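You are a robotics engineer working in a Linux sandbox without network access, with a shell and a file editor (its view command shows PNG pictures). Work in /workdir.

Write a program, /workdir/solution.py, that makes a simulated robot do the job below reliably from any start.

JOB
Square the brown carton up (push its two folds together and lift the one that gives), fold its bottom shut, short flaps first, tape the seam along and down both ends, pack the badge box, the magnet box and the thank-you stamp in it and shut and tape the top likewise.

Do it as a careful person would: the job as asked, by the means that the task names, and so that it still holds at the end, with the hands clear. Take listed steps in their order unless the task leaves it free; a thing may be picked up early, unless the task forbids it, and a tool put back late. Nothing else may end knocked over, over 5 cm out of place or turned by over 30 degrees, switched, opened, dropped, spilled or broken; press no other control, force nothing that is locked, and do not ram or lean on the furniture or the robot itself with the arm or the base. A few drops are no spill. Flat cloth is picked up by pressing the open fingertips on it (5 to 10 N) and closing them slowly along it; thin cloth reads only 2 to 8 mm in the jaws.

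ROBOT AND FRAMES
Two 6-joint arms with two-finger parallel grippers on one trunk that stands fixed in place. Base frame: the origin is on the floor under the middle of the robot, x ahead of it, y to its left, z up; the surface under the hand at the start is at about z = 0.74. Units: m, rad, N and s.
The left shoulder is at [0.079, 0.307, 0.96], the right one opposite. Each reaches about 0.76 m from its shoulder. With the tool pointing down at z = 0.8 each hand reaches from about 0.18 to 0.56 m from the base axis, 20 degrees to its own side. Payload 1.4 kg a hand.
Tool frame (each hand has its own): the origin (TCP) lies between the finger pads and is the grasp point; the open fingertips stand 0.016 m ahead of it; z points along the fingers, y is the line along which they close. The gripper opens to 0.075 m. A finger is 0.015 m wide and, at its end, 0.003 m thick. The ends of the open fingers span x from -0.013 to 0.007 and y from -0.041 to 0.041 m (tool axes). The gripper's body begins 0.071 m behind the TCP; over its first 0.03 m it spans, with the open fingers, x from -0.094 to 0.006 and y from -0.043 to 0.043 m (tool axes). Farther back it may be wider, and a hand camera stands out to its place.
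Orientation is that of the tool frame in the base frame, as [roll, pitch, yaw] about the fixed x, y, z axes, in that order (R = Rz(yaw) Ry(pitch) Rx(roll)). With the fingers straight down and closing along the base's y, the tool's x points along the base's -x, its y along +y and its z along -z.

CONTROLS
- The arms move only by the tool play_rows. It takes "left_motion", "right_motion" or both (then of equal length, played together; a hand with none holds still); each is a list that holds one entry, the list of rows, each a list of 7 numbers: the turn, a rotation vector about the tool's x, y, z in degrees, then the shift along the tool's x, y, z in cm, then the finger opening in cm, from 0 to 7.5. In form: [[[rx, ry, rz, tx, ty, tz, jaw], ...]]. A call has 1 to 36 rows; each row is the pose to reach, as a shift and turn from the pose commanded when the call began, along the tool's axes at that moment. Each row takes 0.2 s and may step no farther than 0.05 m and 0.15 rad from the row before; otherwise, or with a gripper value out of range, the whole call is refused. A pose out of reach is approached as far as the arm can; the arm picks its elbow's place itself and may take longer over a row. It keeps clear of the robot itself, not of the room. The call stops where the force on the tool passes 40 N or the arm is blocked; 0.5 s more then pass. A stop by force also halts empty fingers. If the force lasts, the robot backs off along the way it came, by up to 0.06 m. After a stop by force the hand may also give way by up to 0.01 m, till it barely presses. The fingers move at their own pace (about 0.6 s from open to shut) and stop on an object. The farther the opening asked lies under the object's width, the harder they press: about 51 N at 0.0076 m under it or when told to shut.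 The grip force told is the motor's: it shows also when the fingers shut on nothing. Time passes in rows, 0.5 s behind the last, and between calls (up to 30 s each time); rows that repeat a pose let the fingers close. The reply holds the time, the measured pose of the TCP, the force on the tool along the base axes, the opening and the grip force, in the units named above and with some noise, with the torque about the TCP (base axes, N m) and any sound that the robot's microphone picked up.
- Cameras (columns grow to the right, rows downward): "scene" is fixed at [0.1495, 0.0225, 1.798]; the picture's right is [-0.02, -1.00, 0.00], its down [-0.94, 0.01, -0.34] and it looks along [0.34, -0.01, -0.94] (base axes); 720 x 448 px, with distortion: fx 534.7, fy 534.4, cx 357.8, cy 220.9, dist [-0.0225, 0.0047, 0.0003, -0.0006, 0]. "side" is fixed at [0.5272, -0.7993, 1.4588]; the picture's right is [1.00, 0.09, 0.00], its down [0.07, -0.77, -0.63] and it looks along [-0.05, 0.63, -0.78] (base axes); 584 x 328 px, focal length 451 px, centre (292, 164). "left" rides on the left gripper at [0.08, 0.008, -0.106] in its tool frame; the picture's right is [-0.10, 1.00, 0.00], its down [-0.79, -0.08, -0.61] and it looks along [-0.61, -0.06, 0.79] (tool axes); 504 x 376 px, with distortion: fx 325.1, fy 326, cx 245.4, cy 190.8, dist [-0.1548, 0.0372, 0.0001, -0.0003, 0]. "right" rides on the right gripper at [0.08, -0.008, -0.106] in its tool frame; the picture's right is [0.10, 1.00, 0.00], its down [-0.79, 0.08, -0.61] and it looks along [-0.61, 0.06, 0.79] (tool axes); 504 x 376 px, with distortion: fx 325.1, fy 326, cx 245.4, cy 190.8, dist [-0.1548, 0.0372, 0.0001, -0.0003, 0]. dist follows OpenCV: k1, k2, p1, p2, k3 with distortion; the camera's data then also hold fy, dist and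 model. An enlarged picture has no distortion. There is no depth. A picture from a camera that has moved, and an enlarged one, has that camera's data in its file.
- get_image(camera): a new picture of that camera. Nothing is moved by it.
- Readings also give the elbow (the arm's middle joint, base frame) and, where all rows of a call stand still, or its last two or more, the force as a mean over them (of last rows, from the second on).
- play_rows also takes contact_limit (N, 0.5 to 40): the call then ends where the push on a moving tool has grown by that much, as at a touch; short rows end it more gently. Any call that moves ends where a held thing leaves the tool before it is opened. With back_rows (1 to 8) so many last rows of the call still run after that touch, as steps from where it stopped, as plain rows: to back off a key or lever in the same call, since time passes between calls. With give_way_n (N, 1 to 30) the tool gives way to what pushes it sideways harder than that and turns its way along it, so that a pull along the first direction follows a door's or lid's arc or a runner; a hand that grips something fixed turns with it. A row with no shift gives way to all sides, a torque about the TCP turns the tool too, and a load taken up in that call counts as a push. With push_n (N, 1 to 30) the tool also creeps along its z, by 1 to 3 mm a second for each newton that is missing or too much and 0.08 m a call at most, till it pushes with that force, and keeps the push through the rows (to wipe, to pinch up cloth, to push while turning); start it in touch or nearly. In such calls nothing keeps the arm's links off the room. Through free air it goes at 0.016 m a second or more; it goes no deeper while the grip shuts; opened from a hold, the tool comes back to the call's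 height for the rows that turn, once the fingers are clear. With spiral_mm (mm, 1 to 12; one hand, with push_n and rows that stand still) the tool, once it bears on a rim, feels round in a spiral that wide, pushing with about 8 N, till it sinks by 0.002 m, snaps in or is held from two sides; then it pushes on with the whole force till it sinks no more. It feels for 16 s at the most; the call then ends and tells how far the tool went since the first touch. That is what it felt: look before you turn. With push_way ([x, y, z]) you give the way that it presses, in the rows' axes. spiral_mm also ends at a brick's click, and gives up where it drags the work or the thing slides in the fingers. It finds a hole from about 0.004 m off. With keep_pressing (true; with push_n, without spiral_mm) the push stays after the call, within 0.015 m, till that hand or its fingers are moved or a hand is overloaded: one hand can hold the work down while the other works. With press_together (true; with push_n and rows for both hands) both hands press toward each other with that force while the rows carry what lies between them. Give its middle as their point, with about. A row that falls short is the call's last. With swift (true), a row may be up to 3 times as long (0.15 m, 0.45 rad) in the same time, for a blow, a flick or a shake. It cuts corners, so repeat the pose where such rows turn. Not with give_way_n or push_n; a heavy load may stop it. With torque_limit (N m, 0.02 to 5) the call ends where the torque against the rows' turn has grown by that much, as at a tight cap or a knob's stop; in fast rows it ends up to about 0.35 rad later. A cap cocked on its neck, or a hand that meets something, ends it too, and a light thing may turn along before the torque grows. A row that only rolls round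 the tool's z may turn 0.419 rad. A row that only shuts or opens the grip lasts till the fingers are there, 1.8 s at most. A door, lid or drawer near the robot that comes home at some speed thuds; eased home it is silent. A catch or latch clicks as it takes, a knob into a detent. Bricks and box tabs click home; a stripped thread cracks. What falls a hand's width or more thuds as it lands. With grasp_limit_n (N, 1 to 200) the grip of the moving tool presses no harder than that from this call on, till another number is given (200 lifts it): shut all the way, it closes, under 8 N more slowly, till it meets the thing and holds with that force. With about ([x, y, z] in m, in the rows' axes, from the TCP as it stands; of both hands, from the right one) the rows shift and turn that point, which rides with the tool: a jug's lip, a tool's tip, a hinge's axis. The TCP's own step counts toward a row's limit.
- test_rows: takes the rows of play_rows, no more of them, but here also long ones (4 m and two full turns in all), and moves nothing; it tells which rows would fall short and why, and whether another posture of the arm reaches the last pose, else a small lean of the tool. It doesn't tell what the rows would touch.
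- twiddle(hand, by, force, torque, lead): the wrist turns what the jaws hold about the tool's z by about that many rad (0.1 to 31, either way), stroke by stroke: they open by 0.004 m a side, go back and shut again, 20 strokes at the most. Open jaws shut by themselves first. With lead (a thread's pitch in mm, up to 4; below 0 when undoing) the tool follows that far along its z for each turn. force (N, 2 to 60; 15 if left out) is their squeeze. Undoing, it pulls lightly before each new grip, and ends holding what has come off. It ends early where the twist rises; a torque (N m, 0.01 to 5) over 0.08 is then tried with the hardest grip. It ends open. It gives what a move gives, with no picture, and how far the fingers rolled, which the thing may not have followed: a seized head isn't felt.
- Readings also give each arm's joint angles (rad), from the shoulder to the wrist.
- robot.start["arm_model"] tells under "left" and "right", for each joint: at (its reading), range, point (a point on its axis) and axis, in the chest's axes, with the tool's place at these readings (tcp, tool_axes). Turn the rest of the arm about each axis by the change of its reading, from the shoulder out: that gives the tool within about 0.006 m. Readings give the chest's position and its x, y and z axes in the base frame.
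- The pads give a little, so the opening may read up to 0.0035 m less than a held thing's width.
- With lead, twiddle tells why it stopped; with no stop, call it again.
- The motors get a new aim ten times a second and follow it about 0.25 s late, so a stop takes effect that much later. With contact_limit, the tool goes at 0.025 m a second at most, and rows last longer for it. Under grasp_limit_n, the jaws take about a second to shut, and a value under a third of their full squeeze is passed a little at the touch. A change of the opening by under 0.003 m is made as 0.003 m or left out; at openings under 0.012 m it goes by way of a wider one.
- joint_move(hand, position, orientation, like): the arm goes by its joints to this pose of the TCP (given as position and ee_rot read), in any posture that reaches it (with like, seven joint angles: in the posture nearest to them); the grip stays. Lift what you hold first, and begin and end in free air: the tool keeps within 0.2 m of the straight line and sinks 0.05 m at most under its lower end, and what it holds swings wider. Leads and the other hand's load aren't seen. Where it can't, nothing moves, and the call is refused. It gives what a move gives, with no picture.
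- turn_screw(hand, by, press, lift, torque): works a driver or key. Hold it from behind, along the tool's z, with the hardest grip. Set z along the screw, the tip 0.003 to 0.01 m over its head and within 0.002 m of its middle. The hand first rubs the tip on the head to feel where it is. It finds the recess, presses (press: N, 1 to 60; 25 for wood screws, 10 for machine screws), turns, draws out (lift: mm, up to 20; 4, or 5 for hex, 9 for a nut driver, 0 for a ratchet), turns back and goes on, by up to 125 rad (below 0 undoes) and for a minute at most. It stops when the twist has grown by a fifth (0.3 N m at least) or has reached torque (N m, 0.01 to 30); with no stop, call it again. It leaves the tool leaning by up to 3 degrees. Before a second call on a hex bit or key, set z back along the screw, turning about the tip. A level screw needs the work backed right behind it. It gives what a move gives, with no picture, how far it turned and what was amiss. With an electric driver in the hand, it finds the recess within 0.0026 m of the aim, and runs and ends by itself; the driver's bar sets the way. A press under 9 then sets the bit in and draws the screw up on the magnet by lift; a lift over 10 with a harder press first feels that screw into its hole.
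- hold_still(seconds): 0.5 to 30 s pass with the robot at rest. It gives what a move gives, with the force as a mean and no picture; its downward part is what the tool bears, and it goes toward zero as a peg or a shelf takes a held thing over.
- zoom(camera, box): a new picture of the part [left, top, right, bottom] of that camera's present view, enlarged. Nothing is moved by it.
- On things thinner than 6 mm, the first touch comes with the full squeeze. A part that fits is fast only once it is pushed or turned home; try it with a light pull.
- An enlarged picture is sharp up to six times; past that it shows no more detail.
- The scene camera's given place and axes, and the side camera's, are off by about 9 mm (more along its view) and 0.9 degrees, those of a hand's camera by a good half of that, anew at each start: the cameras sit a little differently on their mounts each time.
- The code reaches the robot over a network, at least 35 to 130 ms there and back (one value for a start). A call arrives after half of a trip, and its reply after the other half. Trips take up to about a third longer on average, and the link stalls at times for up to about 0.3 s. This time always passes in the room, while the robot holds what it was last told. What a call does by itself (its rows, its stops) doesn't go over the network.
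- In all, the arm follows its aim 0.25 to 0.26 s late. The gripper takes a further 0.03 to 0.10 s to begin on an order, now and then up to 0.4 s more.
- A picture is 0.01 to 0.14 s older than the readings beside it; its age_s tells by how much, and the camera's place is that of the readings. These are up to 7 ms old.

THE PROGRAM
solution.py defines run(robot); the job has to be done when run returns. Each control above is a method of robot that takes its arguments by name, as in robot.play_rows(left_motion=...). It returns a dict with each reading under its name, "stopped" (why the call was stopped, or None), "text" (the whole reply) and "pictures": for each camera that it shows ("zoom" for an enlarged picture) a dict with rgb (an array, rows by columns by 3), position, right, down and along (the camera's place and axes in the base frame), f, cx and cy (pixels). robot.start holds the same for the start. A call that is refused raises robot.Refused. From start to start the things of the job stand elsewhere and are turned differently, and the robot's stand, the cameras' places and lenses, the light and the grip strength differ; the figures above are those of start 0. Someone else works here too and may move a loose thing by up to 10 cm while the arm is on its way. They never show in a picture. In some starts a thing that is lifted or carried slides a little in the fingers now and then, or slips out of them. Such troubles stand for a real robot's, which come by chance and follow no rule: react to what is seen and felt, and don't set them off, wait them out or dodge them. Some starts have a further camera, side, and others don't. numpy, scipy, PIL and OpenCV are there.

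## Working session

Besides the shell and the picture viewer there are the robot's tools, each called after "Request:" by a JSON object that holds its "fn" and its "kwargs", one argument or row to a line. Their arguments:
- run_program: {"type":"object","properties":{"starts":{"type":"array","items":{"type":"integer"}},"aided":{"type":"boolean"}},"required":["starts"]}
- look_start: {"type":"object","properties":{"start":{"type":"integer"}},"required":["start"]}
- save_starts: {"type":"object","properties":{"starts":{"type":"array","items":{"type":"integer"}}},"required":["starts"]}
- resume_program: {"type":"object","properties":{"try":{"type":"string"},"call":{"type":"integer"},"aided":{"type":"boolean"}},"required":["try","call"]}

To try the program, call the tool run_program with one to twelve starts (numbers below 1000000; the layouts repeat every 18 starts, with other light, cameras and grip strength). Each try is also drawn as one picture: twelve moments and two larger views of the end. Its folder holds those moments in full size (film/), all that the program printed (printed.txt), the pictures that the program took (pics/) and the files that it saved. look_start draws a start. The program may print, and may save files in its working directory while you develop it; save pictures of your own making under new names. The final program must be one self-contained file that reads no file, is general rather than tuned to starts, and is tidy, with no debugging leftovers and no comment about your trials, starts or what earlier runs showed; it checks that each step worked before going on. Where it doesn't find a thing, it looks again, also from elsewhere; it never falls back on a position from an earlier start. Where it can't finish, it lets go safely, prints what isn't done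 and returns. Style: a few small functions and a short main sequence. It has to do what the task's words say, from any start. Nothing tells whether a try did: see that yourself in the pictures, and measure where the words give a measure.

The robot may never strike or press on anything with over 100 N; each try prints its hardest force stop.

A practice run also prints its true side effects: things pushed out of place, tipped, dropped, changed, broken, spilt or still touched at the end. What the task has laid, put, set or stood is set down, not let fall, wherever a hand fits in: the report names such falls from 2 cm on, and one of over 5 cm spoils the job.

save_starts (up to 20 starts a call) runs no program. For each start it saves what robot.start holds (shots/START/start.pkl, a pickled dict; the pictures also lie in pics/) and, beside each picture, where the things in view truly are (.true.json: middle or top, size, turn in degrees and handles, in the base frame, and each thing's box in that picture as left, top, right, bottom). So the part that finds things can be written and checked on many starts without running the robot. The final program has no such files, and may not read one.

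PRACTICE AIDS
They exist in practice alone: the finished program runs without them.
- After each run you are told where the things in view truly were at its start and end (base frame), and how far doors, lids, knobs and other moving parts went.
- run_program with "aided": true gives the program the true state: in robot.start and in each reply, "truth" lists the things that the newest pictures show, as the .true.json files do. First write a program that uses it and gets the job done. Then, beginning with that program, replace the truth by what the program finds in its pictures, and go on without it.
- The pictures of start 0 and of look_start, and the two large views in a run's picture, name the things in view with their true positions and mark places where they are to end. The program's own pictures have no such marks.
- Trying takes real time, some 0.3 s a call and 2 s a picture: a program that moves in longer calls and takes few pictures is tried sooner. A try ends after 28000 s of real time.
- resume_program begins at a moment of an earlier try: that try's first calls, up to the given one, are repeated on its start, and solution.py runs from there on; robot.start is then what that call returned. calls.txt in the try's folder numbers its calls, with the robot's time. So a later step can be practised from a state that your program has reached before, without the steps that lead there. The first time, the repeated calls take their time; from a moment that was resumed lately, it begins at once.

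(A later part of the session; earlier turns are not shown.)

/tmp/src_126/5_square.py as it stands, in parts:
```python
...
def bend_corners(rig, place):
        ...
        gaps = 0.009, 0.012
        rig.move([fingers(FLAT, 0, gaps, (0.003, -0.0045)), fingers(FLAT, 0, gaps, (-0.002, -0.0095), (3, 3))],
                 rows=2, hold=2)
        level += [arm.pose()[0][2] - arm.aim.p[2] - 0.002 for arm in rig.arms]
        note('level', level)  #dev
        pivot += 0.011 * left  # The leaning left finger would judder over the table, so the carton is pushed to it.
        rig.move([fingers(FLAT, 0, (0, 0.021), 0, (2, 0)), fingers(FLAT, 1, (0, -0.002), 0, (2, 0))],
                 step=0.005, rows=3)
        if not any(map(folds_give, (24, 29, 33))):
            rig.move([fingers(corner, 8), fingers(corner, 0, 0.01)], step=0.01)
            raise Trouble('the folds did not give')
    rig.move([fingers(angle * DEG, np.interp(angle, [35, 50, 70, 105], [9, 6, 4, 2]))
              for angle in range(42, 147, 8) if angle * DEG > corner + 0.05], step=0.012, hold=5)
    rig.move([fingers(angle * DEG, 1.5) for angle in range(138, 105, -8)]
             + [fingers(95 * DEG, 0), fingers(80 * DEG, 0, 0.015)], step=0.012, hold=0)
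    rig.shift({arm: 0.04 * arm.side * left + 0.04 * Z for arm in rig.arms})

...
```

```bash
cd /workdir && for s in 66 67 68 69 70 71 72 73 74 75 76 77; do echo "$s: $(grep -h ' span' runs/126_start$s/log.txt | awk '{printf "%s ", ($3==""? "" : $2"N:" int(($3-$4)*1000))}')"; done; cat src/1_base.py
```

```text
66:  24N:11 
67:  24N:-1  29N:0   24N:8 
68:  24N:9 
69:  24N:10 
70:  24N:0  29N:16 
71:  24N:8 
72:  24N:8 
73:  24N:10 
74:  24N:11 
75:  24N:7 
76:  24N:0  29N:0   24N:10 
77:  24N:8 
"""Squares up a flat carton, folds and tapes its bottom, turns it over, packs it, and folds and tapes its top."""
from collections import namedtuple
from contextlib import suppress
from functools import partial
from itertools import product

import cv2
import numpy as np
from scipy.spatial.transform import Rotation

X, Y, Z = np.eye(3)
ZERO = np.zeros(3)
DEG = np.pi / 180
TABLE = 0.74


class Trouble(Exception):
    """A step did not go as planned."""


class OutOfReach(Trouble):
    """An arm has stopped short of where it was sent."""


def check(condition, trouble):
    if not condition:
        raise Trouble(trouble)


# ---- geometry

def turn(vector):
    return cv2.Rodrigues(np.asarray(vector, float))[0]


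def turn_of(R):
    return cv2.Rodrigues(R)[0].ravel()


def norm(vector):
    return float(np.linalg.norm(vector))


def unit(vector):
    return np.asarray(vector, float) / norm(vector)


def cross(a, b):
    return np.array([a[1] * b[2] - a[2] * b[1], a[2] * b[0] - a[0] * b[2], a[0] * b[1] - a[1] * b[0]])


def heading(yaw):
    return np.array([np.cos(yaw), np.sin(yaw), 0])


def wrap(angle, period=2 * np.pi):
    return (angle + period / 2) % period - period / 2


def frame(z, y):
    """The tool orientation that points along z and closes as nearly as it can along y."""
    z = unit(z)
    y = unit(y - z * (y @ z))
    return np.column_stack([cross(y, z), y, z])


def lean(towards, degrees):
    """Straight down, tipped towards a level direction."""
    return unit(towards) * np.sin(degrees * DEG) - Z * np.cos(degrees * DEG)


def between(a, b, share):
    return a[0] + (b[0] - a[0]) * share, a[1] @ turn(turn_of(a[1].T @ b[1]) * share)


# ---- the arms

Aim = namedtuple('Aim', 'p R jaw wrench', defaults=(None, np.zeros(6)))
OPEN = 0.075
TIP = np.array([0, 0, 0.016])
HAND_OUTLINE = np.array([[0.1, 0, -0.106], [-0.094, 0.043, -0.071], [-0.094, -0.043, -0.071], [0.006, 0.043, -0.071],
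                         [0.006, -0.043, -0.071], [-0.044, 0.04, -0.166], [-0.044, -0.04, -0.166]])
JOINT_LOW = np.array([-2.583, -1.536, 0.035, -1.536, 0.035, -2.059])
JOINT_HIGH = np.array([3.019, 2.059, 3.054, 1.536, 3.107, 2.059])
JOINT_STIFFNESS = np.array([80, 80, 80, 10, 10, 10])
JOINT_FRICTION = np.radians([0.3, 1.3, 1.0, 1.2, 0.95, 0.85])
JOINT_FLEX = np.radians([0.03, 0.05, 0.1, 0.35, 0.6, 1.3])
# How far an arm may differ from its readings: joint zeros, joint flex, shoulder place and turn, camera place and turn.
ARM_DOUBT = np.r_[np.radians([0.7, 1, 1, 3, 1.2, 2]), 0.5 * JOINT_FLEX, [0.008] * 3, [0.007] * 3, [0.004] * 3,
                  [0.006] * 3]
WRIST = np.array([0.044, 0, 0.1663])
FLANGE = turn(-90 * DEG * X)
UPPER_ARM, FOREARM, ELBOW_BEND = 0.264, np.hypot(0.06, 0.245), np.arctan2(0.06, 0.245)


def touch(point, R, force=ZERO, jaw=None, tip=TIP):
    """The aim that brings the tool's point tip to point and pushes with force there."""
    lever = R @ tip
    return Aim(point - lever, R, jaw, np.r_[force, cross(lever, force)])


def platform_room(p, R):
    """How far a hand is clear of the robot's platform, and the way that leads out of it."""
    points = p + HAND_OUTLINE @ R.T
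    rooms = np.column_stack([points[:, 0] - 0.173, np.abs(points[:, 1]) - 0.43, points[:, 2] - 0.869])
    tightest = rooms[rooms.max(1).argmin()]
    return tightest.max(), np.eye(3)[tightest.argmax()] * [1, np.sign(p[1]), 1]


class Arm:
    """One arm: its kinematics, how it truly deviates from them, and what it was last told."""

    def __init__(self, name, side):
        self.name, self.side = name, side
        self.mirror = np.diag([1.0, -side, 1.0])
        self.shoulder = np.array([0.06, 0.3 * side, 0.96])
        self.home = Aim(np.array([0.28, 0.38 * side, 1.06]), frame(lean(X, 25), Y))
        self.error = np.zeros(len(ARM_DOUBT))
        self.weight, self.weight_at, self.taken_from = 0.0, ZERO, None
        self.lead = np.zeros(6)
        self.read = self.sent = self.aim = self.gap = None

    def chain(self, q):
        """The ideal tool pose at these joint angles, with the joints' places and axes."""
        R = turn(q[0] * Z)
        places, axes = [ZERO, 0.02 * R[:, 0]], [Z] + [R[:, 1]] * 3
        for angle, link in zip(q[1:4], ([0, 0, UPPER_ARM], [-0.06, 0, 0.245], [0, 0, 0.074])):
            R = R @ turn(angle * Y)
            places.append(places[-1] + R @ link)
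        axes.append(R[:, 0])
        R = R @ turn(q[4] * X)
        axes.append(R[:, 1])
        R = self.mirror @ R @ turn(q[5] * Y) @ FLANGE @ self.mirror
        places = np.array(places + places[-1:]) @ self.mirror + self.shoulder
        return places[-1] + R @ WRIST, R, places, -self.side * np.array(axes) @ self.mirror

    def solve(self, p, R):
        """The ideal joint angles for a tool pose, and how far the arm is from full stretch, where it shakes."""
        w = self.mirror @ (p - R @ WRIST - self.shoulder)
        q1 = np.arctan2(w[1], w[0])
        M = turn(-q1 * Z) @ self.mirror @ R @ self.mirror
        q5, pitch = np.arccos(np.clip(M[1, 2], -1, 1)), (np.arctan2(M[0, 2], M[2, 2]) + 1) % (2 * np.pi) - 1
        M = (turn(pitch * Y) @ turn(q5 * X)).T @ M @ FLANGE.T
        out, up = np.hypot(w[0], w[1]) - 0.02 - 0.074 * np.sin(pitch), w[2] - 0.074 * np.cos(pitch)
        cosine = (out ** 2 + up ** 2 - UPPER_ARM ** 2 - FOREARM ** 2) / (2 * UPPER_ARM * FOREARM)
        bend = np.arccos(np.clip(cosine, -1, 1))
        q2 = np.arctan2(out, up) - np.arctan2(FOREARM * np.sin(bend), UPPER_ARM + FOREARM * np.cos(bend))
        q3 = bend + ELBOW_BEND
        q = np.array([q1, q2, q3, pitch - q2 - q3, q5, np.arctan2(M[0, 2], M[0, 0])])
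        return q, UPPER_ARM + FOREARM - np.hypot(out, up)

    def torques(self, q, wrench):
        """Joint torques from the arm's own weight, and those that carry its load and push with wrench."""
        p, R, places, axes = self.chain(q)
        centres = np.array([ZERO, (places[1] + places[2]) / 2, (places[2] + places[3]) / 2, (places[3] + places[4]) / 2,
                            places[4] + 0.02 * R[:, 2], p + R @ [-0.03, 0, -0.09]])
        weights = 9.81 * np.array([[0], [1.2], [1.0], [0.45], [0.4], [0.7]])
        levers = np.cumsum((weights * centres)[::-1], 0)[::-1] - np.cumsum(weights[::-1], 0)[::-1] * places
        force = wrench[:3] + self.weight * Z
        moment = wrench[3:] + cross(R @ self.weight_at, self.weight * Z)
        return (axes * np.cross(levers, -Z)).sum(1), (axes * (np.cross(p - places, force) + moment)).sum(1)

    def slack(self, q, wrench, error):
        """How far the links stand from the motors' angles."""
        own, work = self.torques(q, wrench)
        return error[:6] + (JOINT_FLEX + error[6:12]) * (own - work)

    def actual(self, q, wrench, error):
        """The true tool pose at these motor angles."""
        p, R = self.chain(q + self.slack(q, wrench, error))[:2]
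        tilt = turn(error[15:18])
        return self.shoulder + error[12:15] + tilt @ (p - self.shoulder), tilt @ R

    def motors(self, aim):
        """The motor angles that truly reach an aim, and the room left to the arm's limits."""
        tilt = turn(-self.error[15:18])
        q, reach = self.solve(self.shoulder + tilt @ (aim.p - self.shoulder - self.error[12:15]), tilt @ aim.R)
        q = q - self.slack(q, aim.wrench, self.error)
        return q, min((q - JOINT_LOW).min(), (JOINT_HIGH - q).min(), 20 * (reach - 0.009))

    def ease(self, aims, above=0.0):
        """How comfortably these aims can be reached, clear of the table and the robot's platform."""
        rooms = []
        for aim in aims:
            q, room = self.motors(aim)
            lowest = (aim.p + HAND_OUTLINE @ aim.R.T)[:, 2].min()
            rooms += [room, 8 * platform_room(*self.command(q, aim.wrench))[0], 8 * (lowest - TABLE - above)]
        return min(rooms)

    def easiest(self, plans, enough=0.15, least=-np.inf, above=0.0):
        """The first of these lists of aims that is easy enough, or else the easiest; None if all are too hard."""
        best = None
        for plan in plans:
            ease = self.ease(plan, above)
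            if ease > least:
                best, least = plan, ease
            if ease >= enough:
                break
        return best

    def reachable(self, aims):
        """The first of these aims that is within reach, or else the one that is most nearly so."""
        return max(aims, key=lambda aim: min(self.motors(aim)[1], 0))

    def above(self, aim, height):
        """An aim higher up; and nearer the shoulder, if the arm is stretched."""
        inwards = unit((self.shoulder - aim.p) * [1, 1, 0])
        return self.reachable(Aim(aim.p + height * (Z + slant * inwards), aim.R) for slant in (0, 0.6))

    def pose(self):
        return self.actual(self.read, self.aim.wrench, self.error)

    def point(self, tip=TIP):
        p, R = self.pose()
        return p + R @ tip

    def command(self, q, wrench):
        """The pose to ask for, so that the soft, sticky joints come to q and push with wrench."""
        q = q + self.lead + self.torques(q, wrench)[1] / JOINT_STIFFNESS
        return self.chain(np.clip(q, JOINT_LOW + 0.005, JOINT_HIGH - 0.005))[:2]

    def row(self, q, wrench, jaw):
        p, R = self.command(q, wrench)
        room, way_out = platform_room(p, R)
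        return p - min(room, 0) * way_out, R, jaw

    def rows_to(self, aim, step, swing):
        joints = np.abs(self.motors(aim)[0] - self.motors(self.aim)[0]).max()
        angle = norm(turn_of(self.aim.R.T @ aim.R))
        return int(np.ceil(max(norm(aim.p - self.aim.p) / step, angle / swing, joints / 0.2)))

    def track(self, aim, count, by_joints):
        """The rows that lead to an aim, each a little ahead of the joints' friction."""
        start, aim = self.aim, aim._replace(jaw=self.aim.jaw if aim.jaw is None else aim.jaw)
        first = previous = self.motors(start)[0]
        last, rows = self.motors(aim)[0], []
        for share in np.arange(1, count + 1) / count:
            wrench = start.wrench + (aim.wrench - start.wrench) * share
            q, room = self.motors(Aim(*between(start, aim, share), None, wrench))
            if by_joints or room < -0.05 or np.abs(q - previous).max() > 0.6:
                q = first + (last - first) * share
            self.lead = np.clip(self.lead + 6 * (q - previous), np.minimum(self.lead, -JOINT_FRICTION),
                                np.maximum(self.lead, JOINT_FRICTION))
            rows.append(self.row(q, wrench, aim.jaw))
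            previous = q
        self.aim = aim
        return rows

    def nudge(self):
        """Rows that take out what the joints' friction has left of the way to the aim."""
        q = self.motors(self.aim)[0]
        miss = q - self.read
        pull = self.lead + miss
        lead = np.where((pull * miss > 0) & (np.abs(pull) > 0.7 * JOINT_FRICTION), pull,
                        0.9 * JOINT_FRICTION * np.sign(miss))
        self.lead = np.where(np.abs(miss) > 0.12 * JOINT_FRICTION, lead, self.lead)
        return [self.row(q, self.aim.wrench, self.aim.jaw)] * 2

    def forget_aim(self):
        """Takes the place where the arm stands as its aim."""
        self.sent, self.lead = self.chain(self.read)[:2], np.zeros(6)
        self.aim = Aim(*self.actual(self.read, np.zeros(6), self.error), self.aim.jaw if self.aim else self.gap)


class Rig:
    """The robot's two arms and its cameras, and what is known of the things on the table."""

    def __init__(self, robot):
        self.robot = robot
        self.left, self.right = self.arms = Arm('left', 1), Arm('right', -1)
        self.scene_error = np.zeros(6)
        self.table_colour, self.heard, self.places = {}, [], {}
        self.upright, self.short_flaps, self.packed = False, 0, []
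        self.scene = View(robot.start['pictures']['scene'])
        self.take_in(robot.start)
        for arm in self.arms:
            arm.forget_aim()

    def take_in(self, reply):
        for arm in self.arms:
            R = Rotation.from_euler('xyz', reply[arm.name + '_ee_rot']).as_matrix()
            joints = np.array(reply[arm.name + '_joint angles'])[[0, 1, 3, 4, 5, 6]]
            solved = arm.solve(np.array(reply[arm.name + '_position']), R)[0]
            arm.read = solved if np.abs(solved - joints).max() < 0.006 else joints
            arm.gap = reply[arm.name + '_finger_gap']
        self.heard.append(str(reply.get('heard', '')))

    def send(self, plan, **options):
        """Plays rows of (position, orientation, jaw) for each arm in plan."""
        rows, last = {arm: [] for arm in plan}, {arm: arm.sent for arm in plan}
        for goals in zip(*plan.values()):
            count = 1 + int(max(max(norm(p - last[arm][0]) / 0.048, norm(turn_of(last[arm][1].T @ R)) / 0.145)
                                for arm, (p, R, _) in zip(plan, goals)))
            for arm, goal in zip(plan, goals):
                rows[arm] += [(*between(last[arm], goal, (i + 1) / count), goal[2]) for i in range(count)]
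                last[arm] = goal
        total = len(next(iter(rows.values())))
        for part in np.array_split(np.arange(total), -(-total // 36)):
            motions = {}
            for arm in plan:
                p0, R0 = arm.sent
                motions[arm.name + '_motion'] = [[
                    np.r_[turn_of(R0.T @ R) / DEG, 100 * R0.T @ (p - p0), np.clip(100 * jaw, 0, 7.5)].tolist()
                    for p, R, jaw in rows[arm][part[0]:part[-1] + 1]]]
                arm.sent = rows[arm][part[-1]][:2]
            reply = self.robot.play_rows(**motions, **options)
            self.take_in(reply)
            short = next((key for key in reply if 'out of reach' in key), None)
            if reply['stopped'] or short:
                for arm in self.arms if reply['stopped'] else plan:
                    arm.forget_aim()
                    with suppress(self.robot.Refused):
                        self.swing(arm, arm.aim)
                raise Trouble(reply['stopped']) if reply['stopped'] else OutOfReach(short)

    def move(self, legs, step=0.03, swing=0.1, rows=1, hold=1, by_joints=False):
        """Moves through legs, each a dict that gives some arms their next aim."""
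        plan = {arm: [] for leg in legs for arm in leg}
        for leg in legs:
            count = max(rows, *(arm.rows_to(aim, step, swing) for arm, aim in leg.items()))
            for arm in plan:
                plan[arm] += arm.track(leg.get(arm, arm.aim), count, by_joints)
        self.send({arm: rows + rows[-1:] * hold for arm, rows in plan.items()})

    def go(self, arm, *aims, **pace):
        self.move([{arm: aim} for aim in aims], **pace)

    def travel(self, *legs, hold=0):
        self.move(legs, step=0.045, swing=0.14, hold=hold, by_joints=True)

    def swing(self, arm, aim):
        """Lets the robot find its own way through free air; this also renews what the arm was last told."""
        q, arm.lead = arm.motors(aim)[0], np.zeros(6)
        p, R = arm.command(q, aim.wrench)
        reply = self.robot.joint_move(hand=arm.name, position=p.tolist(), like=np.insert(q, 2, 0).tolist(),
                                      orientation=Rotation.from_matrix(R).as_euler('xyz').tolist())
        arm.sent, arm.aim = (p, R), aim._replace(jaw=arm.aim.jaw)
        self.take_in(reply)

    def withdraw(self):
        """Stops pushing, and lifts the hands clear of whatever they were at."""
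        poses = {arm: arm.pose() for arm in self.arms if norm(arm.aim.p - arm.home.p) > 0.01}
        height = max([0.02] + [0.98 - p[2] for p, _ in poses.values()])
        for back, up in ((0, 0), (0.02, 0.02), (0.02, height)) if poses else ():
            with suppress(Trouble):
                self.move([{arm: Aim(p - back * R[:, 2] + up * Z, R) for arm, (p, R) in poses.items()}], rows=3)

    def shift(self, shifts, **pace):
        """Moves arms by so much from their aims, pushing no more."""
        self.move([{arm: Aim(arm.aim.p + by, arm.aim.R) for arm, by in shifts.items()}], **{'hold': 0, **pace})

    def grip(self, arms, jaw, rows=3, **options):
        for arm in arms:
            arm.aim = arm.aim._replace(jaw=jaw)
        for _ in range(2):
            with suppress(OutOfReach):
                return self.send({arm: [(*arm.sent, jaw)] * rows for arm in arms}, **options)

    def settle(self, arms, tolerance=0.002):
        for _ in range(2):
            plan = {arm: arm.nudge() for arm in arms
                    if norm(arm.pose()[0] - arm.aim.p) > tolerance and arm.motors(arm.aim)[1] > -0.15}
            if plan:
                self.send(plan)

    def span(self):
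        return norm(self.left.point() - self.right.point())

    def rest(self):
        """Brings the hands up and aside, out of the scene camera's way."""
        leg = {arm: arm.home for arm in self.arms if norm(arm.aim.p - arm.home.p) > 0.01}
        if leg:
            self.travel(leg)

    def look(self, arm):
        """A picture from a hand's camera."""
        view = View(self.robot.get_image(camera=arm.name)['pictures'][arm.name], self.table_colour.get(arm.name))
        self.table_colour[arm.name] = view.table
        view.ride_on(arm)
        return view

    def overview(self, point=None, size=0.5):
        """A picture from the scene camera, enlarged around point if one is given."""
        if point is None:
            picture = self.robot.get_image(camera='scene')['pictures']['scene']
        else:
            middle, half = self.scene.project(point), self.scene.K[0, 0] * size / 2 / norm(point - self.scene.p)
            box = np.clip([middle - half, middle + half], 0, self.scene.warm.shape[::-1]).ravel()
            picture = self.robot.zoom(camera='scene', box=[int(edge) for edge in box])['pictures']['zoom']
        view = View(picture, self.scene.table)
        view.p, view.R = view.placed(self.scene_error)
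        return view
```

```bash
cd /workdir && cat src/9_main.py; for r in runs/12[0-5]_start*/log.txt runs/11[5-9]_start*/log.txt; do echo "$r: $(grep -h ' span' $r | awk '{printf "%s ", ($3==""? "" : $2"N:" int(($3-$4)*1000))}')"; done 2>/dev/null | grep N: 
```

```text
# ---- the job

def back_off(rig):
    """Frees both hands, puts back what they hold, and brings them up and aside."""
    failures = Trouble, rig.robot.Refused
    for arm in rig.arms:
        if arm.gap < 0.015 or not arm.taken_from:
            arm.weight = 0.0
            with suppress(*failures):
                let_go(rig, arm, arm.gap + 0.01)
    rig.withdraw()
    for arm in sorted(rig.arms, key=lambda arm: bool(arm.taken_from)):
        for _ in range(3):
            if arm.taken_from:
                with suppress(*failures):
                    put_back(rig, arm)
        with suppress(*failures):
            rig.swing(arm, arm.home)


def attempt(rig, step, tries=7):
    for _ in range(tries):
        try:
            step(rig)
            return True
        except (Trouble, rig.robot.Refused) as trouble:
            print(f'{step.__name__}: {trouble}')
            note('TROUBLE', step.__name__, trouble)  #dev
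            back_off(rig)
    return False


JOB = (('measure the arms and cameras', calibrate),
       ('make room', clear_table),
       ('square the carton up', square),
       ('stand it bottom up', stand),
       ("fold the bottom's short flaps", fold_short_flaps),
       ("fold the bottom's long flaps", fold_long_flaps),
       ('tape the bottom', tape),
       ('turn the carton over', turn_over),
       ('pack the three things', pack),
       ("fold the top's short flaps", fold_short_flaps),
       ("fold the top's long flaps", fold_long_flaps),
       ('tape the top', tape))


def run(robot):
    rig = Rig(robot)
    for done, (_, step) in enumerate(JOB):
        if not attempt(rig, step):
            print('Not done:', '; '.join(task for task, _ in JOB[done:]))
            return
    print('The carton is packed and taped shut.')
STEPS = 'calibrate clear_table square stand fold_short_flaps fold_long_flaps tape turn_over pack fold_short_flaps2 fold_long_flaps2 tape2'.split()  #dev
runs/120_start51/log.txt:  18N:6 
runs/120_start55/log.txt:  18N:7 
runs/120_start59/log.txt:  18N:4  23N:6 
runs/120_start60/log.txt:  18N:8 
runs/120_start61/log.txt:  18N:0  23N:0  28N:14 
runs/120_start62/log.txt:  18N:7 
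runs/120_start64/log.txt:  18N:7 
runs/120_start65/log.txt:  18N:0  23N:10 
runs/121_start49/log.txt:  18N:0  23N:0  28N:13 
runs/121_start55/log.txt:  18N:0  23N:9 
runs/121_start59/log.txt:  18N:-1  23N:6 
runs/121_start60/log.txt:  18N:0  23N:10 
runs/121_start61/log.txt:  18N:0  23N:0  28N:16 
runs/121_start63/log.txt:  18N:0  23N:0  28N:10 
runs/121_start64/log.txt:  18N:-1  23N:0  28N:0  18N:8 
runs/121_start65/log.txt:  18N:0  23N:0  28N:10 
runs/122_start49/log.txt:  14N:0  18N:0  23N:0  28N:-1  14N:0  18N:0  23N:0  28N:11 
runs/122_start63/log.txt:  14N:0  18N:0  23N:8 
runs/122_start64/log.txt:  14N:0  18N:0  23N:0  28N:11 
runs/122_start65/log.txt:  14N:0  18N:7 
runs/123_start49/log.txt:  14N:0  18N:0  23N:0  28N:11 
runs/123_start63/log.txt:  14N:0  18N:0  23N:0  28N:11 
runs/124_start64/log.txt:  24N:-1  29N:19 
runs/115_start51/log.txt:  18N:7 
runs/115_start55/log.txt:  18N:7 
runs/115_start59/log.txt:  18N:5 
```

```bash
cd /workdir && sed -i 's/(24, 29, 33)/(24, 28, 30)/' src/5_square.py && ./fin.py && awk 'length>120' solution.py; grep -n "#" solution.py | grep -v "^[0-9]*:# ----" ; grep -n "truth\|open(\|import " solution.py; cp solution.py /tmp/solution_final_127.py; cp -r src /tmp/src_127; python3 -m pyflakes solution.py 2>&1 | head
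```

```text
1785 lines
88:# How far an arm may differ from its readings: joint zeros, joint flex, shoulder place and turn, camera place and turn.
809:            place = expected  # Glare can hide it from close by, though it was just seen there.
980:        pivot += 0.011 * left  # The leaning left finger would judder over the table, so the carton is pushed to it.
1265:            fold_short_flaps(rig)  # One of them is in the long flap's way.
1434:FAR_STRAY = -0.0055  # The stretched arm carries the gun left of where it reads.
1545:        with suppress(Trouble):  # It may run over the corner by itself.
2:from collections import namedtuple
3:from contextlib import suppress
4:from functools import partial
5:from itertools import product
7:import cv2
8:import numpy as np
9:from scipy.spatial.transform import Rotation
python3.13: No module named pyflakes
```

Request:
{"fn": "run_program", "kwargs": {
  "starts": [78,79,80,81,82,83,84,85,86,87,88,89],
  "aided": false
}}

```text
start 78: the program ran to its end; ended at 791 s after 503 calls; force stops 0; side effects: none; picture: runs/127_start78/film.png
truly, at the start (base frame, m): badge box middle [0.285, 0.066, 0.755], turned 67.0 degrees; brown carton inside top [0.348, -0.209, 0.818], turned -94.0 degrees; magnet box middle [0.387, 0.064, 0.757], turned 105.0 degrees; thank-you stamp middle [0.496, 0.074, 0.752], turned -113.0 degrees; brown carton back bottom flap middle [0.294, -0.355, 0.751], turned to 0.0 degrees (shut 90.0, open 0.0); brown carton back wall middle [0.383, -0.361, 0.751], turned to 178.0 degrees (shut 90.0, open 0.0); brown carton front bottom flap middle [0.304, -0.206, 0.742], turned to 0.0 degrees (shut 90.0, open 0.0); brown carton back top flap middle [0.471, -0.367, 0.751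], turned to 0.0 degrees (shut 90.0, open 0.0); brown carton left bottom flap middle [0.31, -0.171, 0.748], turned to 0.0 degrees (shut 90.0, open 0.0); brown carton left wall middle [0.395, -0.177, 0.748], turned to 2.0 degrees (shut 90.0, open 0.0); brown carton front top flap middle [0.481, -0.218, 0.742], turned to 0.0 degrees (shut 90.0, open 0.0); brown carton left top flap middle [0.48, -0.182, 0.748], turned to 0.0 degrees (shut 90.0, open 0.0); teal tape gun middle [0.404, -0.586, 0.769], turned 10.0 degrees; leaflet middle [0.749, -0.25, 0.873], turned -90.0 degrees
truly, at the end (base frame, m): brown carton middle [0.35, 0.028, 0.792], turned 19.0 degrees; badge box middle [0.376, -0.015, 0.761], turned 22.0 degrees; brown carton inside top [0.374, -0.045, 0.748], turned 19.0 degrees; magnet box middle [0.392, -0.071, 0.765], turned -162.0 degrees; thank-you stamp middle [0.373, -0.017, 0.788], turned -162.0 degrees; brown carton left top flap middle [0.307, -0.066, 0.835], turned to 96.9 degrees (shut 90.0, open 0.0); teal tape gun middle [0.398, -0.589, 0.769], turned 10.0 degrees; brown carton back top flap middle [0.393, -0.08, 0.843], turned to 90.5 degrees (shut 90.0, open 0.0); brown carton back wall middle [0.405, -0.116, 0.792], turned to 92.6 degrees (shut 90.0, open 0.0); brown carton left wall middle [0.272, -0.08, 0.792], turned to 87.4 degrees (shut 90.0, open 0.0); brown carton front top flap middle [0.362, -0.008, 0.843], turned to 90.5 degrees (shut 90.0, open 0.0)
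truly, parts that move: brown carton back bottom flap turns from 90 (shut) to 0 (open) degrees: 0 at the start, -21.2 to 90.5 on the way, 90 at the end; brown carton back wall turns from 90 (shut) to 0 (open) degrees: 178 at the start, 45 to 178 on the way, 92.6 at the end; brown carton front bottom flap turns from 90 (shut) to 0 (open) degrees: 0 at the start, -1.5 to 90.6 on the way, 90 at the end; brown carton back top flap turns from 90 (shut) to 0 (open) degrees: 0 at the start, -1.1 to 90.5 on the way, 90.5 at the end; brown carton left bottom flap turns from 90 (shut) to 0 (open) degrees: 0 at the start, 0 to 167.6 on the way, 89.7 at the end; brown carton left wall turns from 90 (shut) to 0 (open) degrees: 2 at the start, 2 to 135 on the way, 87.4 at the end; brown carton front top flap turns from 90 (shut) to 0 (open) degrees: 0 at the start, -1.2 to 90.5 on the way, 90.5 at the end; brown carton left top flap turns from 90 (shut) to 0 (open) degrees: 0 at the start, 0 to 164.8 on the way, 96.9 at the end
The carton is packed and taped shut.

start 79: the program ran to its end; ended at 821 s after 528 calls; force stops 0; side effects: none; picture: runs/127_start79/film.png
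truly, at the start (base frame, m): brown carton middle [0.508, -0.085, 0.742], turned -108.0 degrees; badge box middle [0.475, 0.119, 0.755], turned -116.0 degrees; brown carton inside top [0.466, -0.071, 0.818], turned -108.0 degrees; magnet box middle [0.32, 0.097, 0.757], turned 96.0 degrees; thank-you stamp middle [0.527, 0.254, 0.752], turned -36.0 degrees; brown carton back bottom flap middle [0.377, -0.2, 0.751], turned to 0.0 degrees (shut 90.0, open 0.0); brown carton front bottom flap middle [0.424, -0.057, 0.742], turned to 0.0 degrees (shut 90.0, open 0.0); brown carton left bottom flap middle [0.439, -0.025, 0.748], turned to 0.0 degrees (shut 90.0, open 0.0); brown carton back wall middle [0.462, -0.227, 0.751], turned to 178.0 degrees (shut 90.0, open 0.0); brown carton left wall middle [0.519, -0.052, 0.748], turned to 2.0 degrees (shut 90.0, open 0.0); brown carton back top flap middle [0.546, -0.255, 0.751], turned to 0.0 degrees (shut 90.0, open 0.0); brown carton front top flap middle [0.593, -0.112, 0.742], turned to 0.0 degrees (shut 90.0, open 0.0); brown carton left top flap middle [0.6, -0.078, 0.748], turned to 0.0 degrees (shut 90.0, open 0.0)
truly, at the end (base frame, m): brown carton middle [0.361, 0.029, 0.792], turned 17.0 degrees; badge box middle [0.381, -0.015, 0.76], turned -159.0 degrees; brown carton inside top [0.384, -0.044, 0.748], turned 17.0 degrees; magnet box middle [0.406, -0.071, 0.763], turned -162.0 degrees; thank-you stamp middle [0.385, -0.017, 0.788], turned 17.0 degrees; teal tape gun middle [0.408, -0.525, 0.769], turned 26.0 degrees; brown carton left top flap middle [0.316, -0.064, 0.836], turned to 95.4 degrees (shut 90.0, open 0.0); brown carton back top flap middle [0.402, -0.079, 0.843], turned to 90.5 degrees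 (shut 90.0, open 0.0); brown carton back wall middle [0.413, -0.116, 0.792], turned to 92.6 degrees (shut 90.0, open 0.0); brown carton left wall middle [0.281, -0.077, 0.792], turned to 87.4 degrees (shut 90.0, open 0.0); brown carton front top flap middle [0.373, -0.008, 0.843], turned to 90.4 degrees (shut 90.0, open 0.0); brown carton left bottom flap middle [0.317, -0.064, 0.748], turned to 94.1 degrees (shut 90.0, open 0.0)
truly, parts that move: brown carton back bottom flap turns from 90 (shut) to 0 (open) degrees: 0 at the start, -22.2 to 90.6 on the way, 90 at the end; brown carton front bottom flap turns from 90 (shut) to 0 (open) degrees: 0 at the start, -1.4 to 90.5 on the way, 90 at the end; brown carton left bottom flap turns from 90 (shut) to 0 (open) degrees: 0 at the start, 0 to 165.5 on the way, 94.1 at the end; brown carton back wall turns from 90 (shut) to 0 (open) degrees: 178 at the start, 45 to 178 on the way, 92.6 at the end; brown carton left wall turns from 90 (shut) to 0 (open) degrees: 2 at the start, 2 to 135 on the way, 87.4 at the end; brown carton back top flap turns from 90 (shut) to 0 (open) degrees: 0 at the start, -1.3 to 90.5 on the way, 90.5 at the end; brown carton front top flap turns from 90 (shut) to 0 (open) degrees: 0 at the start, -1 to 90.4 on the way, 90.4 at the end; brown carton left top flap turns from 90 (shut) to 0 (open) degrees: 0 at the start, 0 to 165.8 on the way, 95.4 at the end
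tape: stopped in row 7 (right hand): the held thing left the tool; the commanded pose is now the measured one
The carton is packed and taped shut.

start 80: the program ran to its end; ended at 785 s after 502 calls; force stops 0; side effects: none; picture: runs/127_start80/film.png
truly, at the start (base frame, m): brown carton middle [0.396, -0.049, 0.742], turned -75.0 degrees; badge box middle [0.437, 0.274, 0.755], turned -1.0 degrees; brown carton inside top [0.353, -0.06, 0.818], turned -75.0 degrees; magnet box middle [0.332, 0.185, 0.757], turned -15.0 degrees; thank-you stamp middle [0.47, 0.141, 0.752], turned -20.0 degrees; brown carton left bottom flap middle [0.305, -0.037, 0.748], turned to 0.0 degrees (shut 90.0, open 0.0); brown carton front bottom flap middle [0.31, -0.072, 0.742], turned to 0.0 degrees (shut 90.0, open 0.0); brown carton left wall middle [0.387, -0.015, 0.748], turned to 2.0 degrees (shut 90.0, open 0.0); brown carton back bottom flap middle [0.349, -0.217, 0.751], turned to 0.0 degrees (shut 90.0, open 0.0); brown carton back wall middle [0.435, -0.194, 0.751], turned to 178.0 degrees (shut 90.0, open 0.0); brown carton right bottom flap middle [0.362, -0.249, 0.744], turned to -0.0 degrees (shut 90.0, open 0.0); brown carton left top flap middle [0.469, 0.007, 0.748], turned to 0.0 degrees (shut 90.0, open 0.0); brown carton front top flap middle [0.482, -0.026, 0.742], turned to 0.0 degrees (shut 90.0, open 0.0); brown carton right wall middle [0.444, -0.228, 0.744], turned to 2.0 degrees (shut 90.0, open 0.0); brown carton back top flap middle [0.521, -0.17, 0.751], turned to 0.0 degrees (shut 90.0, open 0.0); teal tape gun middle [0.378, -0.427, 0.769], turned 25.0 degrees
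truly, at the end (base frame, m): brown carton middle [0.357, 0.025, 0.792], turned 21.0 degrees; badge box middle [0.386, -0.017, 0.761], turned 22.0 degrees; brown carton inside top [0.384, -0.047, 0.748], turned 21.0 degrees; magnet box middle [0.411, -0.072, 0.763], turned 21.0 degrees; thank-you stamp middle [0.386, -0.018, 0.788], turned 20.0 degrees; teal tape gun middle [0.382, -0.427, 0.769], turned 25.0 degrees; brown carton left top flap middle [0.318, -0.071, 0.835], turned to 95.5 degrees (shut 90.0, open 0.0); brown carton back top flap middle [0.404, -0.081, 0.843], turned to 90.6 degrees (shut 90.0, open 0.0); brown carton left wall middle [0.283, -0.086, 0.792], turned to 87.4 degrees (shut 90.0, open 0.0); brown carton back wall middle [0.418, -0.117, 0.792], turned to 92.6 degrees (shut 90.0, open 0.0); brown carton front top flap middle [0.371, -0.011, 0.843], turned to 90.4 degrees (shut 90.0, open 0.0); brown carton left bottom flap middle [0.318, -0.071, 0.748], turned to 93.8 degrees (shut 90.0, open 0.0)
truly, parts that move: brown carton left bottom flap turns from 90 (shut) to 0 (open) degrees: 0 at the start, 0 to 167.3 on the way, 93.8 at the end; brown carton front bottom flap turns from 90 (shut) to 0 (open) degrees: 0 at the start, -1.5 to 90.5 on the way, 90 at the end; brown carton left wall turns from 90 (shut) to 0 (open) degrees: 2 at the start, 2 to 135 on the way, 87.4 at the end; brown carton back bottom flap turns from 90 (shut) to 0 (open) degrees: 0 at the start, -20.7 to 90.5 on the way, 90 at the end; brown carton back wall turns from 90 (shut) to 0 (open) degrees: 178 at the start, 45 to 178 on the way, 92.6 at the end; brown carton right bottom flap turns from 90 (shut) to 0 (open) degrees: -0 at the start, -0 to 163.4 on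 the way, 89.7 at the end; brown carton left top flap turns from 90 (shut) to 0 (open) degrees: 0 at the start, 0 to 162.6 on the way, 95.5 at the end; brown carton front top flap turns from 90 (shut) to 0 (open) degrees: 0 at the start, -0.9 to 90.4 on the way, 90.4 at the end
The carton is packed and taped shut.

start 81: the program ran to its end; ended at 879 s after 547 calls; force stops 0; side effects: none; picture: runs/127_start81/film.png
truly, at the start (base frame, m): brown carton middle [0.307, -0.124, 0.742], turned -80.0 degrees; badge box middle [0.369, 0.185, 0.755], turned 85.0 degrees; brown carton inside top [0.264, -0.132, 0.818], turned -80.0 degrees; magnet box middle [0.422, 0.069, 0.757], turned -109.0 degrees; thank-you stamp middle [0.566, 0.084, 0.752], turned 137.0 degrees; brown carton back wall middle [0.334, -0.271, 0.751], turned to 178.0 degrees (shut 90.0, open 0.0); brown carton back top flap middle [0.421, -0.256, 0.751], turned to 0.0 degrees (shut 90.0, open 0.0); brown carton back bottom flap middle [0.247, -0.287, 0.751], turned to 0.0 degrees (shut 90.0, open 0.0); brown carton left wall middle [0.301, -0.089, 0.748], turned to 2.0 degrees (shut 90.0, open 0.0); brown carton front top flap middle [0.395, -0.108, 0.742], turned to 0.0 degrees (shut 90.0, open 0.0); brown carton left top flap middle [0.385, -0.074, 0.748], turned to 0.0 degrees (shut 90.0, open 0.0); brown carton front bottom flap middle [0.22, -0.14, 0.742], turned to 0.0 degrees (shut 90.0, open 0.0); brown carton left bottom flap middle [0.218, -0.104, 0.748], turned to 0.0 degrees (shut 90.0, open 0.0); teal tape gun middle [0.456, -0.505, 0.769], turned 28.0 degrees
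truly, at the end (base frame, m): brown carton middle [0.367, 0.026, 0.792], turned 19.0 degrees; badge box middle [0.39, -0.017, 0.76], turned 21.0 degrees; brown carton inside top [0.392, -0.047, 0.748], turned 19.0 degrees; magnet box middle [0.41, -0.073, 0.765], turned -161.0 degrees; thank-you stamp middle [0.389, -0.02, 0.788], turned -161.0 degrees; teal tape gun middle [0.452, -0.504, 0.769], turned 29.0 degrees; brown carton left top flap middle [0.324, -0.068, 0.834], turned to 98.0 degrees (shut 90.0, open 0.0); brown carton back top flap middle [0.41, -0.081, 0.843], turned to 90.5 degrees (shut 90.0, open 0.0); brown carton left wall middle [0.289, -0.081, 0.792], turned to 87.4 degrees (shut 90.0, open 0.0); brown carton back wall middle [0.422, -0.117, 0.792], turned to 92.6 degrees (shut 90.0, open 0.0); brown carton front top flap middle [0.379, -0.01, 0.843], turned to 90.5 degrees (shut 90.0, open 0.0); brown carton left bottom flap middle [0.324, -0.068, 0.745], turned to 89.7 degrees (shut 90.0, open 0.0)
truly, parts that move: brown carton back wall turns from 90 (shut) to 0 (open) degrees: 178 at the start, 45 to 178 on the way, 92.6 at the end; brown carton back top flap turns from 90 (shut) to 0 (open) degrees: 0 at the start, -1.4 to 90.6 on the way, 90.5 at the end; brown carton back bottom flap turns from 90 (shut) to 0 (open) degrees: 0 at the start, -21.7 to 90.5 on the way, 90 at the end; brown carton left wall turns from 90 (shut) to 0 (open) degrees: 2 at the start, 2 to 135 on the way, 87.4 at the end; brown carton front top flap turns from 90 (shut) to 0 (open) degrees: 0 at the start, -1 to 90.5 on the way, 90.5 at the end; brown carton left top flap turns from 90 (shut) to 0 (open) degrees: 0 at the start, 0 to 167.2 on the way, 98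 at the end; brown carton front bottom flap turns from 90 (shut) to 0 (open) degrees: 0 at the start, -1.2 to 90.5 on the way, 90 at the end; brown carton left bottom flap turns from 90 (shut) to 0 (open) degrees: 0 at the start, -0.1 to 167.9 on the way, 89.7 at the end
square: the folds did not give
The carton is packed and taped shut.

start 82: the program ran to its end; ended at 850 s after 515 calls; force stops 0; side effects: none; picture: runs/127_start82/film.png
truly, at the start (base frame, m): brown carton middle [0.362, 0.053, 0.742], turned -65.0 degrees; badge box middle [0.246, 0.251, 0.755], turned 80.0 degrees; brown carton inside top [0.321, 0.034, 0.818], turned -65.0 degrees; magnet box middle [0.365, 0.293, 0.757], turned 99.0 degrees; thank-you stamp middle [0.577, 0.172, 0.752], turned -45.0 degrees; brown carton front bottom flap middle [0.281, 0.016, 0.742], turned to 0.0 degrees (shut 90.0, open 0.0); brown carton left bottom flap middle [0.27, 0.049, 0.748], turned to 0.0 degrees (shut 90.0, open 0.0); brown carton back bottom flap middle [0.345, -0.12, 0.751], turned to 0.0 degrees (shut 90.0, open 0.0); brown carton left wall middle [0.347, 0.085, 0.748], turned to 2.0 degrees (shut 90.0, open 0.0); brown carton right bottom flap middle [0.363, -0.15, 0.744], turned to -0.0 degrees (shut 90.0, open 0.0); brown carton back wall middle [0.425, -0.083, 0.751], turned to 178.0 degrees (shut 90.0, open 0.0); brown carton right wall middle [0.44, -0.115, 0.744], turned to 2.0 degrees (shut 90.0, open 0.0); brown carton left top flap middle [0.424, 0.121, 0.748], turned to 0.0 degrees (shut 90.0, open 0.0); brown carton front top flap middle [0.442, 0.091, 0.742], turned to 0.0 degrees (shut 90.0, open 0.0); brown carton back top flap middle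 [0.506, -0.045, 0.751], turned to 0.0 degrees (shut 90.0, open 0.0); brown carton right top flap middle [0.517, -0.079, 0.744], turned to -0.0 degrees (shut 90.0, open 0.0)
truly, at the end (base frame, m): brown carton middle [0.366, 0.03, 0.792], turned 21.0 degrees; badge box middle [0.392, -0.011, 0.761], turned 23.0 degrees; brown carton inside top [0.393, -0.042, 0.748], turned 21.0 degrees; magnet box middle [0.413, -0.069, 0.765], turned -159.0 degrees; thank-you stamp middle [0.389, -0.015, 0.788], turned 21.0 degrees; teal tape gun middle [0.407, -0.387, 0.769], turned 15.0 degrees; brown carton left top flap middle [0.326, -0.065, 0.836], turned to 94.9 degrees (shut 90.0, open 0.0); brown carton back top flap middle [0.413, -0.076, 0.843], turned to 90.5 degrees (shut 90.0, open 0.0); brown carton left wall middle [0.291, -0.08, 0.792], turned to 87.4 degrees (shut 90.0, open 0.0); brown carton back wall middle [0.426, -0.111, 0.792], turned to 92.6 degrees (shut 90.0, open 0.0); brown carton front top flap middle [0.379, -0.006, 0.843], turned to 90.4 degrees (shut 90.0, open 0.0)
truly, parts that move: brown carton front bottom flap turns from 90 (shut) to 0 (open) degrees: 0 at the start, -0.6 to 90.5 on the way, 90 at the end; brown carton left bottom flap turns from 90 (shut) to 0 (open) degrees: 0 at the start, -0.4 to 168.3 on the way, 89.7 at the end; brown carton back bottom flap turns from 90 (shut) to 0 (open) degrees: 0 at the start, -22.1 to 90.5 on the way, 90 at the end; brown carton left wall turns from 90 (shut) to 0 (open) degrees: 2 at the start, 2 to 135 on the way, 87.4 at the end; brown carton right bottom flap turns from 90 (shut) to 0 (open) degrees: -0 at the start, -0.2 to 163.3 on the way, 89.7 at the end; brown carton back wall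 turns from 90 (shut) to 0 (open) degrees: 178 at the start, 45 to 178 on the way, 92.6 at the end; brown carton right wall turns from 90 (shut) to 0 (open) degrees: 2 at the start, 2 to 135 on the way, 87.4 at the end; brown carton left top flap turns from 90 (shut) to 0 (open) degrees: 0 at the start, -0.1 to 163.1 on the way, 94.9 at the end
clear_table: the magnet box is not in the fingers
square: the folds did not give
The carton is packed and taped shut.

start 83: the program ran to its end; ended at 777 s after 491 calls; force stops 0; side effects: none; picture: runs/127_start83/film.png
truly, at the start (base frame, m): brown carton middle [0.303, -0.123, 0.742], turned -87.0 degrees; badge box middle [0.312, 0.106, 0.755], turned -67.0 degrees; brown carton inside top [0.258, -0.126, 0.818], turned -87.0 degrees; magnet box middle [0.463, 0.123, 0.757], turned 70.0 degrees; thank-you stamp middle [0.556, 0.092, 0.752], turned 66.0 degrees; brown carton left wall middle [0.301, -0.088, 0.748], turned to 2.0 degrees (shut 90.0, open 0.0); brown carton left top flap middle [0.386, -0.084, 0.748], turned to 0.0 degrees (shut 90.0, open 0.0); brown carton left bottom flap middle [0.216, -0.093, 0.748], turned to 0.0 degrees (shut 90.0, open 0.0); brown carton front top flap middle [0.392, -0.119, 0.742], turned to 0.0 degrees (shut 90.0, open 0.0); brown carton front bottom flap middle [0.214, -0.128, 0.742], turned to 0.0 degrees (shut 90.0, open 0.0); brown carton back wall middle [0.31, -0.273, 0.751], turned to 178.0 degrees (shut 90.0, open 0.0); brown carton back top flap middle [0.399, -0.269, 0.751], turned to 0.0 degrees (shut 90.0, open 0.0); brown carton back bottom flap middle [0.222, -0.278, 0.751], turned to 0.0 degrees (shut 90.0, open 0.0)
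truly, at the end (base frame, m): brown carton middle [0.364, 0.022, 0.792], turned 18.0 degrees; badge box middle [0.392, -0.02, 0.761], turned 17.0 degrees; brown carton inside top [0.387, -0.051, 0.748], turned 18.0 degrees; magnet box middle [0.408, -0.078, 0.763], turned 18.0 degrees; thank-you stamp middle [0.391, -0.026, 0.788], turned 17.0 degrees; brown carton left top flap middle [0.319, -0.071, 0.835], turned to 96.9 degrees (shut 90.0, open 0.0); brown carton back top flap middle [0.405, -0.086, 0.843], turned to 90.5 degrees (shut 90.0, open 0.0); teal tape gun middle [0.466, -0.547, 0.769], turned -3.0 degrees; brown carton back wall middle [0.416, -0.122, 0.792], turned to 92.6 degrees (shut 90.0, open 0.0); brown carton left wall middle [0.283, -0.084, 0.792], turned to 87.4 degrees (shut 90.0, open 0.0); brown carton front top flap middle [0.375, -0.014, 0.843], turned to 90.5 degrees (shut 90.0, open 0.0); brown carton left bottom flap middle [0.319, -0.071, 0.749], turned to 94.5 degrees (shut 90.0, open 0.0)
truly, parts that move: brown carton left wall turns from 90 (shut) to 0 (open) degrees: 2 at the start, 2 to 135 on the way, 87.4 at the end; brown carton left top flap turns from 90 (shut) to 0 (open) degrees: 0 at the start, 0 to 167.8 on the way, 96.9 at the end; brown carton left bottom flap turns from 90 (shut) to 0 (open) degrees: 0 at the start, 0 to 171.5 on the way, 94.5 at the end; brown carton front top flap turns from 90 (shut) to 0 (open) degrees: 0 at the start, -0.8 to 90.5 on the way, 90.5 at the end; brown carton front bottom flap turns from 90 (shut) to 0 (open) degrees: 0 at the start, -0.8 to 90.6 on the way, 90 at the end; brown carton back wall turns from 90 (shut) to 0 (open) degrees: 178 at the start, 45 to 178 on the way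, 92.6 at the end; brown carton back top flap turns from 90 (shut) to 0 (open) degrees: 0 at the start, -0.8 to 90.6 on the way, 90.5 at the end; brown carton back bottom flap turns from 90 (shut) to 0 (open) degrees: 0 at the start, -23.3 to 90.6 on the way, 90 at the end
clear_table: the badge box is not in the fingers
The carton is packed and taped shut.

start 84: the program ran to its end; ended at 706 s after 468 calls; force stops 0; side effects: none; picture: runs/127_start84/film.png
truly, at the start (base frame, m): brown carton middle [0.426, -0.145, 0.742], turned -75.0 degrees; badge box middle [0.31, 0.207, 0.755], turned 26.0 degrees; brown carton inside top [0.383, -0.156, 0.818], turned -75.0 degrees; magnet box middle [0.451, 0.061, 0.757], turned 89.0 degrees; thank-you stamp middle [0.601, 0.12, 0.752], turned 119.0 degrees; brown carton left bottom flap middle [0.335, -0.132, 0.748], turned to 0.0 degrees (shut 90.0, open 0.0); brown carton front bottom flap middle [0.341, -0.167, 0.742], turned to 0.0 degrees (shut 90.0, open 0.0); brown carton left wall middle [0.418, -0.111, 0.748], turned to 2.0 degrees (shut 90.0, open 0.0); brown carton back bottom flap middle [0.379, -0.312, 0.751], turned to 0.0 degrees (shut 90.0, open 0.0); brown carton left top flap middle [0.5, -0.089, 0.748], turned to 0.0 degrees (shut 90.0, open 0.0); brown carton front top flap middle [0.512, -0.122, 0.742], turned to 0.0 degrees (shut 90.0, open 0.0); brown carton back wall middle [0.465, -0.29, 0.751], turned to 178.0 degrees (shut 90.0, open 0.0); brown carton back top flap middle [0.55, -0.267, 0.751], turned to 0.0 degrees (shut 90.0, open 0.0)
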